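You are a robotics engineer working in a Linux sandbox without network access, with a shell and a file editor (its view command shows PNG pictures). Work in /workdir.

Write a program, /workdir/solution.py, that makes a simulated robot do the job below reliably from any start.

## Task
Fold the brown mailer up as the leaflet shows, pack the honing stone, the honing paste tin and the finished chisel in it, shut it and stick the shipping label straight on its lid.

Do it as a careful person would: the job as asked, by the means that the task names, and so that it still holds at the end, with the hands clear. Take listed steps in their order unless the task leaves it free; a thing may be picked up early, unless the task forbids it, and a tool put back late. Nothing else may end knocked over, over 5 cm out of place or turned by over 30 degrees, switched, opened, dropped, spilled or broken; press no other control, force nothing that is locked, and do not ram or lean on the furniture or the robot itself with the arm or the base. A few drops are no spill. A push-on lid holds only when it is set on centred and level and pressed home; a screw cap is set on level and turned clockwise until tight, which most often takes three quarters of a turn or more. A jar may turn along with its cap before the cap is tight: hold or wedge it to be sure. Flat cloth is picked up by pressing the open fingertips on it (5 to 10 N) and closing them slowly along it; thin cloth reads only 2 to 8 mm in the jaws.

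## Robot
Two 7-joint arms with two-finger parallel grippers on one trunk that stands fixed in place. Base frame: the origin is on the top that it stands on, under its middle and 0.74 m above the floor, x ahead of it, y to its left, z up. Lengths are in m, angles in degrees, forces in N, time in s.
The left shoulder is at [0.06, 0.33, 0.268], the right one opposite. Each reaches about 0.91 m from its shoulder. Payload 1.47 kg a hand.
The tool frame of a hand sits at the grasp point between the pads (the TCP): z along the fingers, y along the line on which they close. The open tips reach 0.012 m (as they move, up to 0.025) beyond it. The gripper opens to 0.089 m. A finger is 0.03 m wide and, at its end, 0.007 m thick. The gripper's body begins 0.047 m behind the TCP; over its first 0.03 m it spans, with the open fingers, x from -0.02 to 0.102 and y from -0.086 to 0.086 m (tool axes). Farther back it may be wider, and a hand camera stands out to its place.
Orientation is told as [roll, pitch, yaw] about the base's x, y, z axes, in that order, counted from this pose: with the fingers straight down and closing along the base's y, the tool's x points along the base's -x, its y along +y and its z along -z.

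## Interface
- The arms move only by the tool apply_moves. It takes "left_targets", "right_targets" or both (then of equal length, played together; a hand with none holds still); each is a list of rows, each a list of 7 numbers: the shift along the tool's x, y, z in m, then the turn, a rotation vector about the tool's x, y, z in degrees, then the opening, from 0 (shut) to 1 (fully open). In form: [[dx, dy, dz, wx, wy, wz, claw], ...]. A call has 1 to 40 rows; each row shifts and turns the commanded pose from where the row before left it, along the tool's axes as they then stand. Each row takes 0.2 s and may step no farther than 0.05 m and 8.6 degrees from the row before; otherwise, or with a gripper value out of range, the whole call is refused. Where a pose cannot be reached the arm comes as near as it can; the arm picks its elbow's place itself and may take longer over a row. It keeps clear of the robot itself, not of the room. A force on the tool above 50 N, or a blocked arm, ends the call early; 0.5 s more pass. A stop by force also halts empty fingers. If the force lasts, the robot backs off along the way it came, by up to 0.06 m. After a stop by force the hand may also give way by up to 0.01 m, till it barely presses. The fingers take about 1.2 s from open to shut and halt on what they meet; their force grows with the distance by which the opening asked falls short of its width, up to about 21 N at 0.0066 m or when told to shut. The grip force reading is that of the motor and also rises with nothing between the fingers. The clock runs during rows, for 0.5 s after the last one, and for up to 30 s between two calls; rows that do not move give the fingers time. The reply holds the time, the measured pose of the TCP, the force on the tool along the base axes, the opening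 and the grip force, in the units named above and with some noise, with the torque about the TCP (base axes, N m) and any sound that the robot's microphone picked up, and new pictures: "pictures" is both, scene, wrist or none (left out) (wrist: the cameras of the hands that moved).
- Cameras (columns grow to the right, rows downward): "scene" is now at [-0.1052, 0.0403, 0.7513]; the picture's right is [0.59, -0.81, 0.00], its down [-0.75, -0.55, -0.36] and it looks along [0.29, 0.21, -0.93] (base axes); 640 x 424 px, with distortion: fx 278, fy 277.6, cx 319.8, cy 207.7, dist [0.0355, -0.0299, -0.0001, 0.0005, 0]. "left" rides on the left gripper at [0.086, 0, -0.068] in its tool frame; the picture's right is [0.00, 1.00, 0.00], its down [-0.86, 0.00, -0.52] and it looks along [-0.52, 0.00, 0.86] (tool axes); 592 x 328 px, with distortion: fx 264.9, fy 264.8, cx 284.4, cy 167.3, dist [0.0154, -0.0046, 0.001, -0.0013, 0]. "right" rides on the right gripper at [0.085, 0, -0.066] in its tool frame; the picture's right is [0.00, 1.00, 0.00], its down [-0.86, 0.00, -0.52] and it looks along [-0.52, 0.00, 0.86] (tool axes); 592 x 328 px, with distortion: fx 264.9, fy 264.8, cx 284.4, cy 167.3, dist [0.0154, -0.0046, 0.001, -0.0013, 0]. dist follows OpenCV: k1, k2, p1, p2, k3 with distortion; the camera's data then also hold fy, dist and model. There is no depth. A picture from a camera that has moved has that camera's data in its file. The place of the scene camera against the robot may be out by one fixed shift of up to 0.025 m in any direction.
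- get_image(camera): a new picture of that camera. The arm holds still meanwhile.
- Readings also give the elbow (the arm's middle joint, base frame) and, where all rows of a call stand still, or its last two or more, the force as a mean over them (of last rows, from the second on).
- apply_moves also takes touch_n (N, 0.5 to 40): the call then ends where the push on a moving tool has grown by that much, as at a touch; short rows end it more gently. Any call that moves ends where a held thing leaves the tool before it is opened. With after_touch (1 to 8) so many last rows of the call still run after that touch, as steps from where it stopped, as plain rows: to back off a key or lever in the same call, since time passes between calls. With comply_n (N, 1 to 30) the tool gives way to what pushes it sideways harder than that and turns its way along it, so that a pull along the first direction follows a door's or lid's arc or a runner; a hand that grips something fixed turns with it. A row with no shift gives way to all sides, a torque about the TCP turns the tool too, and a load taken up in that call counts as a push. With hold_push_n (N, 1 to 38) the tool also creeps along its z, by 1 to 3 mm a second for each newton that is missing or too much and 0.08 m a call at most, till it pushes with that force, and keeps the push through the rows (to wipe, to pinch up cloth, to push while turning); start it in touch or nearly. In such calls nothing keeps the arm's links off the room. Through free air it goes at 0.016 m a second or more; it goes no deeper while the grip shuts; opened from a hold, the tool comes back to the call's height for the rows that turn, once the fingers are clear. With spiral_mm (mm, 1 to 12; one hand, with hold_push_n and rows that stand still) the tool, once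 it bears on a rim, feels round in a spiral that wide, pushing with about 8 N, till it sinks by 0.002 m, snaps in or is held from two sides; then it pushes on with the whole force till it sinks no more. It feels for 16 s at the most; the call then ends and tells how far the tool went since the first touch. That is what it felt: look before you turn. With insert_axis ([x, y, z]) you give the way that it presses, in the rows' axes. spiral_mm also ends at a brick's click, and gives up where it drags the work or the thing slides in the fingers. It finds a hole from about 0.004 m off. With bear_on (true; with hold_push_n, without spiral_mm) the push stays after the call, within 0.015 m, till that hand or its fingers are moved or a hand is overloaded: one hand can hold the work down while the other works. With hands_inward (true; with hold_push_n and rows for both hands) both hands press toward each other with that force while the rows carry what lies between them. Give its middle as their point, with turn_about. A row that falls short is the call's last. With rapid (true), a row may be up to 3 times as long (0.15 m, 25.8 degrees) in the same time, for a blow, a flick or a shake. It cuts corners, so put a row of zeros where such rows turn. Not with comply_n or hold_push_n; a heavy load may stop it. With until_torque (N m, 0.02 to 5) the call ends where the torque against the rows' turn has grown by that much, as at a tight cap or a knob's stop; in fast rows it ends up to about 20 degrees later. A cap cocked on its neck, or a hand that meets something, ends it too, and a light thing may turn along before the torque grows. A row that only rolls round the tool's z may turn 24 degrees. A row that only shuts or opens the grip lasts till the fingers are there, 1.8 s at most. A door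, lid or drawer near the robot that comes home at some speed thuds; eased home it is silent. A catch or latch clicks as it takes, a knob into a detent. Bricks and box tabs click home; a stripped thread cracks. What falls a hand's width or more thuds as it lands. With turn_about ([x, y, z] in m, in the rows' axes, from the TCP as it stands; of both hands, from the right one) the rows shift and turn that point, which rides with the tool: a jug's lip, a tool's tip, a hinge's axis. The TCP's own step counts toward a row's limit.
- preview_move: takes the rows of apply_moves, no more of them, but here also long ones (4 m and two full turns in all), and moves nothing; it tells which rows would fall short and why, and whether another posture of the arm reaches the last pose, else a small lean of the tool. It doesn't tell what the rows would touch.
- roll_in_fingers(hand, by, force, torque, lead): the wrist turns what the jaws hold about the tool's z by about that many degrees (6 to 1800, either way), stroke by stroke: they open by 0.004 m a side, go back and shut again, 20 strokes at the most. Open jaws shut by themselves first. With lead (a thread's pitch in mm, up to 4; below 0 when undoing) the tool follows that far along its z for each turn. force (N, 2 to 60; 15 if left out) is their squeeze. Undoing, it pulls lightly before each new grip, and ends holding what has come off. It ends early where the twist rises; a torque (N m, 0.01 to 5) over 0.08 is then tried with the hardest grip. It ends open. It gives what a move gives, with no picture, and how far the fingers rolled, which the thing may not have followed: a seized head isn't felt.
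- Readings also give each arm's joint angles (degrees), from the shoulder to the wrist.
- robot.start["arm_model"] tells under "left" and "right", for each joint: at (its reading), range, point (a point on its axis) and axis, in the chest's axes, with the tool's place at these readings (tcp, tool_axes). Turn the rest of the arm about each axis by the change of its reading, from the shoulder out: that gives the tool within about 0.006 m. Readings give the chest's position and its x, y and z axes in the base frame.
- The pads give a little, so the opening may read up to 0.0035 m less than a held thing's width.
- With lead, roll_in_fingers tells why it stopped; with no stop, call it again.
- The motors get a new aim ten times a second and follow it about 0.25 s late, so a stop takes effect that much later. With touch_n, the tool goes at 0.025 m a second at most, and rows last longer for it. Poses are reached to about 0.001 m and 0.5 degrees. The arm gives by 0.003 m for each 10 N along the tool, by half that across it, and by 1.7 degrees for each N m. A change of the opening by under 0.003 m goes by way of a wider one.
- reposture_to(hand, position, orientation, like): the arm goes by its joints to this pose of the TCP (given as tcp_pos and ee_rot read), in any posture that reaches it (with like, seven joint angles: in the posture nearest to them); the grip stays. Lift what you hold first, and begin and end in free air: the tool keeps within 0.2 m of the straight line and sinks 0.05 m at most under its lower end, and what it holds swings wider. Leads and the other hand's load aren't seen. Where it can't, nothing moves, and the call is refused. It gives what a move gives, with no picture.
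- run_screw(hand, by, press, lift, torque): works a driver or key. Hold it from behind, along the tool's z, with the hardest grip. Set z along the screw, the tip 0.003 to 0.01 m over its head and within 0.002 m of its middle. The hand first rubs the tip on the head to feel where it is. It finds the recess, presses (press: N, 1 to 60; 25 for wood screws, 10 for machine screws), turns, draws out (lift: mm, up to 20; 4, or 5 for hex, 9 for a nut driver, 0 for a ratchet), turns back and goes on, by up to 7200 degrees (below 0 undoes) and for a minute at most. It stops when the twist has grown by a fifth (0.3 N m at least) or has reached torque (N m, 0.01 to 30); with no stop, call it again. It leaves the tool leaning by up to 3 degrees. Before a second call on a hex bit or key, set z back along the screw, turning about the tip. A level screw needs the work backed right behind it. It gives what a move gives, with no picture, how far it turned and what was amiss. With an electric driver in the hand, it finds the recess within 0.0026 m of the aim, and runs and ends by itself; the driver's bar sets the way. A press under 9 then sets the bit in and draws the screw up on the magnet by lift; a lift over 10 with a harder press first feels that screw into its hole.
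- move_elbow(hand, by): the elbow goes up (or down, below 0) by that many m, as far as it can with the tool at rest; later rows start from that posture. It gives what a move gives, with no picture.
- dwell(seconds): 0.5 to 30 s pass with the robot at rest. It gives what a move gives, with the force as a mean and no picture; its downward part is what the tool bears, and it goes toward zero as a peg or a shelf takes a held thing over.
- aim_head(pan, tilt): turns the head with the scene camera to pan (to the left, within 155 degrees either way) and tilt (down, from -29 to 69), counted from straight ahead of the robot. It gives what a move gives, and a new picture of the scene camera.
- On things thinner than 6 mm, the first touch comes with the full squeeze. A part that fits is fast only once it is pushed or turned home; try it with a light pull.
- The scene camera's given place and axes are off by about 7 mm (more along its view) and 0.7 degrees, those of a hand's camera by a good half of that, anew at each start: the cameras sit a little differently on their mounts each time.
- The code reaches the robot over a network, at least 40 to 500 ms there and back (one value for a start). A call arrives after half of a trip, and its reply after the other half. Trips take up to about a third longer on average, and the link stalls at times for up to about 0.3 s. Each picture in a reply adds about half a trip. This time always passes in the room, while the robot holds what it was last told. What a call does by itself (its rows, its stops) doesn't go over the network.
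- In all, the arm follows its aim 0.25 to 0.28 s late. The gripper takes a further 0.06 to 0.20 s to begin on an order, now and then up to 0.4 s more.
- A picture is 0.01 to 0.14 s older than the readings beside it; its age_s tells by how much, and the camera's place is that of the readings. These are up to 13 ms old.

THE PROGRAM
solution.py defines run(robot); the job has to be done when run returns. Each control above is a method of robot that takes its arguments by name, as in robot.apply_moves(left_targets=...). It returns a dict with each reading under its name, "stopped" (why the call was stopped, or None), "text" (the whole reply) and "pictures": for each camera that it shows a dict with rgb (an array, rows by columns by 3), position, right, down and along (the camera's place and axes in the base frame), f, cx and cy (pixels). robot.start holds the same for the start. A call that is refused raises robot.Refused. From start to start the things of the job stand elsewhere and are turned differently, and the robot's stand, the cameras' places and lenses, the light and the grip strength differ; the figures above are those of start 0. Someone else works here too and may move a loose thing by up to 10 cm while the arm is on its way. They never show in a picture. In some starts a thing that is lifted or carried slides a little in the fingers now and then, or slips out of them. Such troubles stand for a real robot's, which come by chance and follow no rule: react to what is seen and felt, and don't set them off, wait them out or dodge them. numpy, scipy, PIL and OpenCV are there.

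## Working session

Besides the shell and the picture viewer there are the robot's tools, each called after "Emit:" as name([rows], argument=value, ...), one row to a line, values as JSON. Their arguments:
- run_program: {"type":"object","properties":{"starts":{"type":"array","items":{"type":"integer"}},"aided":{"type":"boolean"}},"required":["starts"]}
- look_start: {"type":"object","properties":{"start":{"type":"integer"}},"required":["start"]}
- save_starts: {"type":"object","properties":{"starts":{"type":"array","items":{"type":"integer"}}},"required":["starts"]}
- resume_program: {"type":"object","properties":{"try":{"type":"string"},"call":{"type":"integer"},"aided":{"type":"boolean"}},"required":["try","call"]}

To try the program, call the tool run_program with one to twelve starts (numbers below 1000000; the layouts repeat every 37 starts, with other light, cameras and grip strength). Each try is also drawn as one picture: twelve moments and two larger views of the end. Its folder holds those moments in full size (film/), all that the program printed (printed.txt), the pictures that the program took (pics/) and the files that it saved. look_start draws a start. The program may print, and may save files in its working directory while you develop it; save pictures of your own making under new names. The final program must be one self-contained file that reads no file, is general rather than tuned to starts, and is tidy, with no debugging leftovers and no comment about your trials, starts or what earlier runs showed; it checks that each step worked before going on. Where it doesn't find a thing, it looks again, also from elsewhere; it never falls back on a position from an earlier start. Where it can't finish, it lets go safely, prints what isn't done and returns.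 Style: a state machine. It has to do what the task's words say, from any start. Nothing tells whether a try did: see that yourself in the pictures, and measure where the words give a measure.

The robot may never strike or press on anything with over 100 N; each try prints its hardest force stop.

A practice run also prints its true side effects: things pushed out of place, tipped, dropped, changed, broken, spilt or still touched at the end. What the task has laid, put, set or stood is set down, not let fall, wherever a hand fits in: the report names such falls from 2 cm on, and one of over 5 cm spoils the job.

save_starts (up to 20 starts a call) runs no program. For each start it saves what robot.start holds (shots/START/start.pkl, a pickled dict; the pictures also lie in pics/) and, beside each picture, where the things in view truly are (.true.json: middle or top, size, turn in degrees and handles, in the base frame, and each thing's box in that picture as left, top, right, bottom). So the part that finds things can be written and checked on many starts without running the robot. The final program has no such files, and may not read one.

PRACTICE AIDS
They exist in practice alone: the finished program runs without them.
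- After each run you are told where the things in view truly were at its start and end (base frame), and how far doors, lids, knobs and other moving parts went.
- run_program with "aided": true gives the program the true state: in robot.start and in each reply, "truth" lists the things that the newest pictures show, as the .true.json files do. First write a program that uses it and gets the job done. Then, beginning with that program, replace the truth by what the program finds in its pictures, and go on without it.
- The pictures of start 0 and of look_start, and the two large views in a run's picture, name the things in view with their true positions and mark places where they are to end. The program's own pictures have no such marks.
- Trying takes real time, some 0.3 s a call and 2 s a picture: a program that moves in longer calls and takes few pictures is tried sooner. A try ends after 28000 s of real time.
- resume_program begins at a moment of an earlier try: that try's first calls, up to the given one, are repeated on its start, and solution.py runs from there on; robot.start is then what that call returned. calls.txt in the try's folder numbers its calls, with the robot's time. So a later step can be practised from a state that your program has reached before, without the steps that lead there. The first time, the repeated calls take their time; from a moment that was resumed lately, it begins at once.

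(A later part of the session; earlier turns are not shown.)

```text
truly, at the start (base frame, m): brown mailer middle [0.23, -0.133, 0.002], turned 100.0 degrees; honing stone middle [0.045, -0.576, 0.009], turned 164.0 degrees; brown mailer inside top [0.226, -0.134, 0.003], turned 100.0 degrees; honing paste tin middle [0.308, -0.552, 0.009], turned -30.0 degrees; finished chisel middle [0.257, -0.409, 0.01], turned -160.0 degrees; shipping label middle [0.235, 0.24, 0.075], turned 71.0 degrees; brown mailer front wall middle [0.322, -0.118, 0.002], turned to 0.0 degrees (shut 90.0, open 0.0); brown mailer right front ear middle [0.299, 0.013, 0.002], turned to -0.0 degrees (shut 90.0, open 0.0); brown mailer left front ear middle [0.342, -0.249, 0.002], turned to -0.0 degrees (shut 90.0, open 0.0); brown mailer right outer wall middle [0.207, 0.005, 0.002], turned to 0.0 degrees (shut 90.0, open 0.0); maple dowel middle [0.137, -0.922, 0.033], turned 90.0 degrees; brown mailer right wall top middle [0.201, 0.039, 0.002], turned to 0.0 degrees (shut 90.0, open 0.0); brown mailer right inner wall middle [0.195, 0.073, 0.002], turned to 0.0 degrees (shut 90.0, open 0.0); maple dowel middle [0.137, -0.964, 0.033], turned 90.0 degrees; brown mailer left outer wall middle [0.253, -0.271, 0.002], turned to 0.0 degrees (shut 90.0, open 0.0); maple dowel middle [0.137, -1.006, 0.033], turned 90.0 degrees
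truly, at the end (base frame, m): shipping label middle [0.271, -0.017, 0.064], turned 119.0 degrees; brown mailer left wall top middle [0.334, -0.131, 0.065], turned to 86.2 degrees (shut 90.0, open 0.0); brown mailer left lid wing middle [0.327, -0.125, 0.039], turned to 89.1 degrees (shut 90.0, open 0.0); brown mailer left outer wall middle [0.335, -0.134, 0.033], turned to 89.6 degrees (shut 90.0, open 0.0); brown mailer left inner wall middle [0.332, -0.127, 0.034], turned to 93.1 degrees (shut 90.0, open 0.0); brown mailer right wall top middle [0.233, 0.054, 0.065], turned to 83.9 degrees (shut 90.0, open 0.0); brown mailer front wall middle [0.338, -0.008, 0.033], turned to 87.5 degrees (shut 90.0, open 0.0); brown mailer right front ear middle [0.264, 0.071, 0.033], turned to 89.5 degrees (shut 90.0, open 0.0); brown mailer tuck flap middle [0.334, -0.011, 0.032], turned to 85.7 degrees (shut 90.0, open 0.0); brown mailer lid middle [0.28, -0.04, 0.062], turned to 93.6 degrees (shut 90.0, open 0.0); brown mailer right lid wing middle [0.234, 0.046, 0.039], turned to 89.1 degrees (shut 90.0, open 0.0); brown mailer right inner wall middle [0.234, 0.051, 0.034], turned to 95.4 degrees (shut 90.0, open 0.0); brown mailer right outer wall middle [0.231, 0.057, 0.033], turned to 89.6 degrees (shut 90.0, open 0.0); brown mailer back wall middle [0.228, -0.068, 0.033], turned to 88.6 degrees (shut 90.0, open 0.0); label feeder middle [0.204, 0.251, 0.038], turned 71.0 degrees
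truly, parts that move: brown mailer front wall turns from 90 (shut) to 0 (open) degrees: 0 at the start, 0 to 161.8 on the way, 87.5 at the end; brown mailer right front ear turns from 90 (shut) to 0 (open) degrees: -0 at the start, -70.1 to 166.1 on the way, 89.5 at the end; brown mailer left front ear turns from 90 (shut) to 0 (open) degrees: -0 at the start, -70.1 to 167.2 on the way, 89.5 at the end; brown mailer right outer wall turns from 90 (shut) to 0 (open) degrees: 0 at the start, -0.1 to 90.4 on the way, 89.6 at the end; brown mailer right wall top turns from 90 (shut) to 0 (open) degrees: 0 at the start, -0.6 to 99.1 on the way, 83.9 at the end; brown mailer right inner wall turns from 90 (shut) to 0 (open) degrees: 0 at the start, 0 to 108.4 on the way, 95.4 at the end; brown mailer left outer wall turns from 90 (shut) to 0 (open) degrees: 0 at the start, -0.6 to 90.4 on the way, 89.6 at the end; brown mailer left inner wall turns from 90 (shut) to 0 (open) degrees: 0 at the start, 0 to 107.9 on the way, 93.1 at the end

start 5576: the program ran to its end; ended at 1494 s after 882 calls; force stops 0; side effects: none; picture: runs/098_start5576/film.png
truly, at the start (base frame, m): brown mailer middle [0.213, 0.115, 0.002], turned 98.0 degrees; honing stone middle [0.261, -0.186, 0.009], turned 57.0 degrees; brown mailer inside top [0.209, 0.114, 0.003], turned 98.0 degrees; honing paste tin middle [0.274, -0.064, 0.012], turned 22.0 degrees; finished chisel middle [0.03, -0.206, 0.01], turned -34.0 degrees; brown mailer left front ear middle [0.321, -0.004, 0.002], turned to 0.0 degrees (shut 90.0, open 0.0); brown mailer right front ear middle [0.286, 0.258, 0.002], turned to -0.0 degrees (shut 90.0, open 0.0); brown mailer left wall top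 middle [0.236, -0.059, 0.002], turned to 0.0 degrees (shut 90.0, open 0.0); brown mailer left outer wall middle [0.231, -0.024, 0.002], turned to -0.0 degrees (shut 90.0, open 0.0); brown mailer left inner wall middle [0.24, -0.093, 0.002], turned to 0.0 degrees (shut 90.0, open 0.0); brown mailer front wall middle [0.305, 0.127, 0.002], turned to 0.0 degrees (shut 90.0, open 0.0); brown mailer right inner wall middle [0.185, 0.322, 0.002], turned to 0.0 degrees (shut 90.0, open 0.0); brown mailer right wall top middle [0.19, 0.288, 0.002], turned to 0.0 degrees (shut 90.0, open 0.0); brown mailer right outer wall middle [0.194, 0.253, 0.002], turned to 0.0 degrees (shut 90.0, open 0.0); brown mailer left back ear middle [0.139, -0.029, 0.002], turned to 0.0 degrees (shut 90.0, open 0.0); brown mailer back wall middle [0.121, 0.102, 0.002], turned to -0.0 degrees (shut 90.0, open 0.0)
truly, at the end (base frame, m): brown mailer middle [0.259, -0.078, 0.002], turned 99.0 degrees; shipping label middle [0.255, -0.055, 0.064], turned 98.0 degrees; brown mailer left wall top middle [0.275, -0.182, 0.065], turned to 85.3 degrees (shut 90.0, open 0.0); brown mailer left front ear middle [0.31, -0.177, 0.033], turned to 89.5 degrees (shut 90.0, open 0.0); brown mailer right wall top middle [0.243, 0.026, 0.065], turned to 87.6 degrees (shut 90.0, open 0.0); brown mailer right front ear middle [0.278, 0.031, 0.033], turned to 89.5 degrees (shut 90.0, open 0.0); brown mailer left lid wing middle [0.269, -0.175, 0.039], turned to 89.1 degrees (shut 90.0, open 0.0); brown mailer left outer wall middle [0.276, -0.185, 0.033], turned to 89.6 degrees (shut 90.0, open 0.0); brown mailer left inner wall middle [0.274, -0.178, 0.034], turned to 94.0 degrees (shut 90.0, open 0.0); brown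 mailer right lid wing middle [0.24, 0.017, 0.039], turned to 89.1 degrees (shut 90.0, open 0.0); brown mailer right outer wall middle [0.242, 0.029, 0.033], turned to 89.5 degrees (shut 90.0, open 0.0); brown mailer right inner wall middle [0.243, 0.022, 0.034], turned to 91.8 degrees (shut 90.0, open 0.0); brown mailer front wall middle [0.321, -0.068, 0.033], turned to 86.8 degrees (shut 90.0, open 0.0); brown mailer tuck flap middle [0.315, -0.069, 0.032], turned to 84.2 degrees (shut 90.0, open 0.0); brown mailer lid middle [0.254, -0.079, 0.062], turned to 94.9 degrees (shut 90.0, open 0.0); brown mailer back wall middle [0.197, -0.088, 0.033], turned to 87.3 degrees (shut 90.0, open 0.0)
truly, parts that move: brown mailer left front ear turns from 90 (shut) to 0 (open) degrees: 0 at the start, -69.1 to 169 on the way, 89.5 at the end; brown mailer right front ear turns from 90 (shut) to 0 (open) degrees: -0 at the start, -69.1 to 167.5 on the way, 89.5 at the end; brown mailer left wall top turns from 90 (shut) to 0 (open) degrees: 0 at the start, -0.8 to 99.1 on the way, 85.3 at the end; brown mailer left outer wall turns from 90 (shut) to 0 (open) degrees: -0 at the start, -0.8 to 90.4 on the way, 89.6 at the end; brown mailer left inner wall turns from 90 (shut) to 0 (open) degrees: 0 at the start, 0 to 108.6 on the way, 94 at the end; brown mailer front wall turns from 90 (shut) to 0 (open) degrees: 0 at the start, 0 to 161.7 on the way, 86.8 at the end; brown mailer right inner wall turns from 90 (shut) to 0 (open) degrees: 0 at the start, -0.2 to 105.6 on the way, 91.8 at the end; brown mailer right wall top turns from 90 (shut) to 0 (open) degrees: 0 at the start, -0.4 to 98.9 on the way, 87.6 at the end
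trouble: the front wall did not come up
trouble: the mailer has tipped over backward
trouble: nothing was felt under the holding hand
trouble: the mailer has tipped over backward
trouble: nothing was felt under the holding hand
trouble: no free way was found for the right hand
trouble: no free way was found for the right hand

start 5578: the program ran to its end; ended at 895 s after 594 calls; force stops 0; side effects: none; picture: runs/098_start5578/film.png
truly, at the start (base frame, m): brown mailer middle [0.231, 0.133, 0.002], turned 77.0 degrees; honing stone middle [0.227, -0.298, 0.009], turned 166.0 degrees; brown mailer inside top [0.227, 0.134, 0.003], turned 77.0 degrees; honing paste tin middle [0.231, -0.175, 0.009], turned 32.0 degrees; finished chisel middle [0.117, -0.179, 0.01], turned -128.0 degrees; shipping label middle [0.285, 0.556, 0.075], turned 102.0 degrees; brown mailer left front ear middle [0.29, -0.017, 0.002], turned to -0.0 degrees (shut 90.0, open 0.0); brown mailer right front ear middle [0.35, 0.241, 0.002], turned to -0.0 degrees (shut 90.0, open 0.0); brown mailer left inner wall middle [0.183, -0.071, 0.002], turned to 0.0 degrees (shut 90.0, open 0.0); brown mailer left wall top middle [0.191, -0.038, 0.002], turned to 0.0 degrees (shut 90.0, open 0.0); brown mailer left outer wall middle [0.199, -0.004, 0.002], turned to 0.0 degrees (shut 90.0, open 0.0); brown mailer right inner wall middle [0.278, 0.337, 0.002], turned to 0.0 degrees (shut 90.0, open 0.0); brown mailer front wall middle [0.321, 0.112, 0.002], turned to 0.0 degrees (shut 90.0, open 0.0); brown mailer right wall top middle [0.27, 0.303, 0.002], turned to 0.0 degrees (shut 90.0, open 0.0); brown mailer right outer wall middle [0.262, 0.269, 0.002], turned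 to 0.0 degrees (shut 90.0, open 0.0); brown mailer left back ear middle [0.111, 0.025, 0.002], turned to 0.0 degrees (shut 90.0, open 0.0)
truly, at the end (base frame, m): shipping label middle [0.311, 0.188, 0.064], turned 91.0 degrees; brown mailer left wall top middle [0.311, 0.057, 0.065], turned to 83.6 degrees (shut 90.0, open 0.0); brown mailer right wall top middle [0.309, 0.268, 0.065], turned to 88.1 degrees (shut 90.0, open 0.0); brown mailer right lid wing middle [0.303, 0.26, 0.039], turned to 89.1 degrees (shut 90.0, open 0.0); brown mailer left lid wing middle [0.306, 0.065, 0.039], turned to 89.1 degrees (shut 90.0, open 0.0); brown mailer right outer wall middle [0.309, 0.271, 0.033], turned to 89.5 degrees (shut 90.0, open 0.0); brown mailer left outer wall middle [0.311, 0.054, 0.033], turned to 89.6 degrees (shut 90.0, open 0.0); brown mailer left inner wall middle [0.311, 0.061, 0.034], turned to 95.7 degrees (shut 90.0, open 0.0); brown mailer right inner wall middle [0.309, 0.264, 0.034], turned to 91.3 degrees (shut 90.0, open 0.0); brown mailer lid middle [0.304, 0.162, 0.062], turned to 96.0 degrees (shut 90.0, open 0.0); brown mailer front wall middle [0.373, 0.163, 0.033], turned to 87.6 degrees (shut 90.0, open 0.0); brown mailer tuck flap middle [0.366, 0.163, 0.032], turned to 83.0 degrees (shut 90.0, open 0.0); brown mailer back wall middle [0.247, 0.162, 0.033], turned to 86.2 degrees (shut 90.0, open 0.0); label feeder middle [0.253, 0.55, 0.038], turned 102.0 degrees
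truly, parts that move: brown mailer left front ear turns from 90 (shut) to 0 (open) degrees: -0 at the start, -65 to 162.8 on the way, 89.5 at the end; brown mailer right front ear turns from 90 (shut) to 0 (open) degrees: -0 at the start, -65 to 166 on the way, 89.5 at the end; brown mailer left inner wall turns from 90 (shut) to 0 (open) degrees: 0 at the start, 0 to 109.2 on the way, 95.7 at the end; brown mailer left wall top turns from 90 (shut) to 0 (open) degrees: 0 at the start, -0.7 to 98.7 on the way, 83.6 at the end; brown mailer left outer wall turns from 90 (shut) to 0 (open) degrees: 0 at the start, -0.7 to 90.4 on the way, 89.6 at the end; brown mailer right inner wall turns from 90 (shut) to 0 (open) degrees: 0 at the start, 0 to 107.8 on the way, 91.3 at the end; brown mailer front wall turns from 90 (shut) to 0 (open) degrees: 0 at the start, 0 to 160.9 on the way, 87.6 at the end; brown mailer right wall top turns from 90 (shut) to 0 (open) degrees: 0 at the start, 0 to 98.9 on the way, 88.1 at the end

start 5583: the program ran to its end; ended at 778 s after 538 calls; force stops 0; side effects: none; picture: runs/098_start5583/film.png
truly, at the start (base frame, m): brown mailer middle [0.321, 0.116, 0.002], turned 90.0 degrees; honing stone middle [0.418, -0.334, 0.009], turned -102.0 degrees; brown mailer inside top [0.317, 0.116, 0.003], turned 90.0 degrees; honing paste tin middle [0.411, -0.218, 0.009], turned -25.0 degrees; finished chisel middle [0.256, -0.209, 0.01], turned -154.0 degrees; shipping label middle [0.162, 0.565, 0.075], turned 71.0 degrees; brown mailer right front ear middle [0.412, 0.248, 0.002], turned to -0.0 degrees (shut 90.0, open 0.0); brown mailer left inner wall middle [0.32, -0.094, 0.002], turned to 0.0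 degrees (shut 90.0, open 0.0); brown mailer left wall top middle [0.32, -0.059, 0.002], turned to 0.0 degrees (shut 90.0, open 0.0); brown mailer left front ear middle [0.412, -0.017, 0.002], turned to -0.0 degrees (shut 90.0, open 0.0); brown mailer right inner wall middle [0.321, 0.325, 0.002], turned to 0.0 degrees (shut 90.0, open 0.0); brown mailer left outer wall middle [0.32, -0.024, 0.002], turned to 0.0 degrees (shut 90.0, open 0.0); brown mailer right wall top middle [0.321, 0.29, 0.002], turned to 0.0 degrees (shut 90.0, open 0.0); brown mailer right outer wall middle [0.321, 0.256, 0.002], turned to 0.0 degrees (shut 90.0, open 0.0); brown mailer front wall middle [0.413, 0.115, 0.002], turned to 0.0 degrees (shut 90.0, open 0.0); brown mailer left back ear middle [0.229, -0.017, 0.002], turned to 0.0 degrees (shut 90.0, open 0.0)
truly, at the end (base frame, m): shipping label middle [0.393, 0.191, 0.064], turned 90.0 degrees; brown mailer right wall top middle [0.396, 0.269, 0.065], turned to 86.5 degrees (shut 90.0, open 0.0); brown mailer left wall top middle [0.398, 0.059, 0.065], turned to 83.5 degrees (shut 90.0, open 0.0); brown mailer right front ear middle [0.432, 0.27, 0.033], turned to 89.5 degrees (shut 90.0, open 0.0); brown mailer right lid wing middle [0.391, 0.262, 0.039], turned to 89.1 degrees (shut 90.0, open 0.0); brown mailer left lid wing middle [0.393, 0.067, 0.039], turned to 89.1 degrees (shut 90.0, open 0.0); brown mailer right outer wall middle [0.396, 0.273, 0.033], turned to 89.5 degrees (shut 90.0, open 0.0); brown mailer left outer wall middle [0.398, 0.056, 0.033], turned to 89.6 degrees (shut 90.0, open 0.0); brown mailer right inner wall middle [0.396, 0.266, 0.034], turned to 92.9 degrees (shut 90.0, open 0.0); brown mailer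 left inner wall middle [0.398, 0.063, 0.034], turned to 95.8 degrees (shut 90.0, open 0.0); brown mailer lid middle [0.392, 0.164, 0.062], turned to 95.5 degrees (shut 90.0, open 0.0); brown mailer front wall middle [0.46, 0.165, 0.033], turned to 87.6 degrees (shut 90.0, open 0.0); brown mailer tuck flap middle [0.454, 0.165, 0.032], turned to 83.5 degrees (shut 90.0, open 0.0); brown mailer back wall middle [0.334, 0.164, 0.033], turned to 86.7 degrees (shut 90.0, open 0.0)
truly, parts that move: brown mailer right front ear turns from 90 (shut) to 0 (open) degrees: -0 at the start, -63.8 to 166.1 on the way, 89.5 at the end; brown mailer left inner wall turns from 90 (shut) to 0 (open) degrees: 0 at the start, 0 to 107.6 on the way, 95.8 at the end; brown mailer left wall top turns from 90 (shut) to 0 (open) degrees: 0 at the start, -0.6 to 99.2 on the way, 83.5 at the end; brown mailer left front ear turns from 90 (shut) to 0 (open) degrees: -0 at the start, -63.8 to 166.7 on the way, 89.5 at the end; brown mailer right inner wall turns from 90 (shut) to 0 (open) degrees: 0 at the start, 0 to 107.6 on the way, 92.9 at the end; brown mailer left outer wall turns from 90 (shut) to 0 (open) degrees: 0 at the start, -0.5 to 90.4 on the way, 89.6 at the end; brown mailer right wall top turns from 90 (shut) to 0 (open) degrees: 0 at the start, 0 to 99.2 on the way, 86.5 at the end; brown mailer right outer wall turns from 90 (shut) to 0 (open) degrees: 0 at the start, 0 to 90.4 on the way, 89.5 at the end
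```

```bash
cd /workdir && cmp solution.py /tmp/final_098.py && echo same && cat tools/verify.py && ls
```

```text
same
"""verify.py RUN: per start, the last scene picture with the tray open and packed, and the end"""
import sys,glob,json,cv2,numpy as np
tiles=[]
for d in sorted(glob.glob(f'/workdir/runs/{sys.argv[1]}_start*'),key=lambda d:int(d.split('start')[-1])):
    if len(sys.argv)>2 and d.split('start')[-1] not in sys.argv[2:]: continue
    fs=sorted(glob.glob(d+'/pics/*.png'),key=lambda f:int(f.split('/')[-1].split('_')[0]))
    kinds=[f.split('_')[-1][:-4] for f in fs]
    # a lone hand picture (find) followed by a full look; the last such with orange in it
    def orange(im):
        h=cv2.cvtColor(im,cv2.COLOR_BGR2HSV).astype(int);return ((h[...,0]<14)&(h[...,1]>140)&(h[...,2]>70)).sum()
    c=[i for i in range(3,len(fs)-3) if kinds[i+1:i+4]==['scene','left','right'] and kinds[i]!='scene' and kinds[i-1]==kinds[i]]
    a=cv2.imread(fs[c[-1]]) if c else np.zeros((328,592,3),np.uint8)
    for i in c[::-1]:
        j=json.load(open(fs[i][:-3]+'json'))
        if j['position'][2]<.23 and j['along'][2]<-.8: a=cv2.imread(fs[i]);break
    b=cv2.imread([f for f in fs if 'scene' in f][-1])
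    J={k:json.load(open([f for f in fs if k in f.split('/')[-1]][-1][:-3]+'json')) for k in('scene','left','right')};S=J['scene']
    m=(np.array(J['left']['position'])+J['right']['position'])/2;p=np.array([m[0]-.17,m[1],.045])-S['position'];z=p@S['along']
    x,y=int(S['cx']+S['f']*(p@S['right'])/z),int(S['cy']+S['f']*(p@S['down'])/z);y=np.clip(y,55,369);x=np.clip(x,62,578)
    t=np.hstack([cv2.resize(a[:,70:520],(302,220),interpolation=cv2.INTER_AREA),cv2.resize(b[y-55:y+55,x-62:x+62],(248,220))])
    cv2.putText(t,d.split('start')[-1],(3,20),0,.7,(0,255,255),2);tiles.append(t)
while len(tiles)%3: tiles.append(tiles[0]*0)
cv2.imwrite('/workdir/v/a.png',np.vstack([np.hstack(tiles[i:i+3]) for i in range(0,len(tiles),3)]))
__pycache__
dev.py
kin.py
lib0.py
lib1.py
pdata.py
pics
runs
shots
solution.py
src
start0
state
tools
v
```

```bash
cd /workdir && python tools/verify.py 098 && ls runs | grep ^098
```

```text
098_start5552
098_start5555
098_start5557
098_start5560
098_start5563
098_start5566
098_start5568
098_start5571
098_start5575
098_start5576
098_start5578
098_start5583
```

View /workdir/v/a.png

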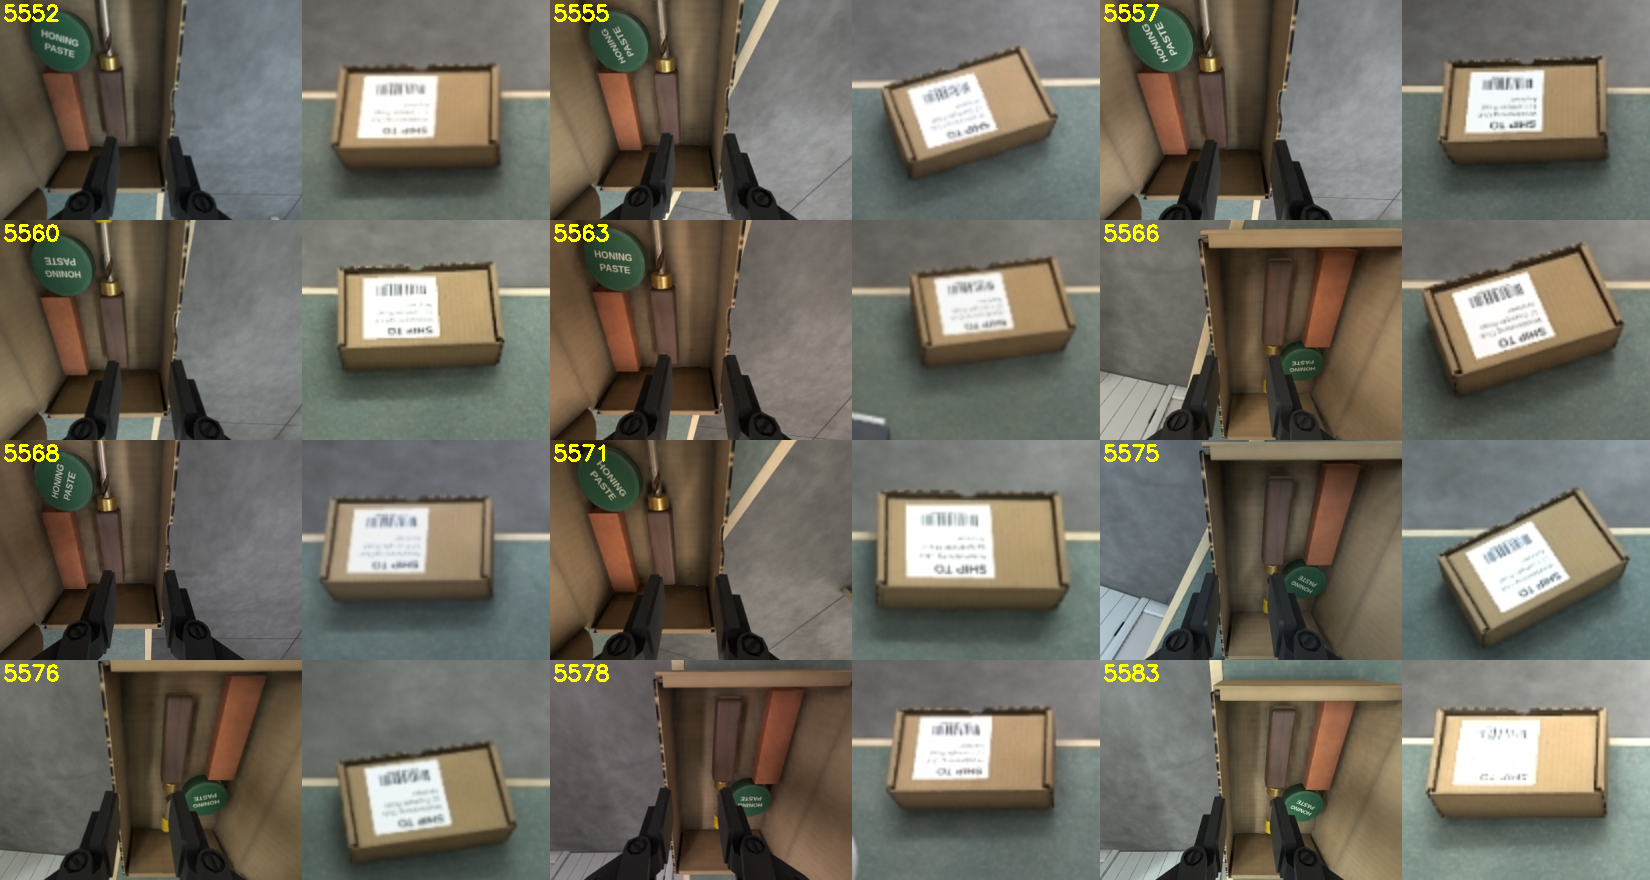

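```bash
cd /workdir && python -m py_compile solution.py && echo compiles; grep -nE "^(import|from) " solution.py; echo ---; grep -nE "open\(|imread|imwrite|pickle|json|truth|np\.load|np\.save" solution.py; echo ---; grep -nE "print\(" solution.py; echo ---; grep -niE "\b(trial|earlier run|start [0-9]+|debug|todo)\b" solution.py; echo ---; for d in runs/098_*; do echo "== $d"; cat $d/printed.txt | cut -c1-200; done
```

```text
compiles
7:import contextlib
8:import re
10:import cv2
11:import numpy as np
12:from scipy import ndimage, optimize, spatial
13:from scipy.spatial.transform import Rotation
---
---
2792:                print("gave up at the step:", *name)
2800:            print("not done:", part)
2807:            print("trouble:", trouble)
---
1031:                guess = max(other_folds(seen, name), key=lambda trial: Shape(trial).merit(pictures, among, 0.004))
1033:                    trial = fitted(guess, [*expected, name], FAR_TO_NEAR[2:])
1034:                    if trial[0] > merit + 4:
1035:                        merit, seen, votes, counts = trial
---
== runs/098_start5552
== runs/098_start5555
== runs/098_start5557
== runs/098_start5560
== runs/098_start5563
== runs/098_start5566
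== runs/098_start5568
== runs/098_start5571
trouble: no free way was found for the left hand
== runs/098_start5575
== runs/098_start5576
trouble: the front wall did not come up
trouble: the mailer has tipped over backward
trouble: nothing was felt under the holding hand
trouble: the mailer has tipped over backward
trouble: nothing was felt under the holding hand
trouble: no free way was found for the right hand
trouble: no free way was found for the right hand
== runs/098_start5578
== runs/098_start5583
```

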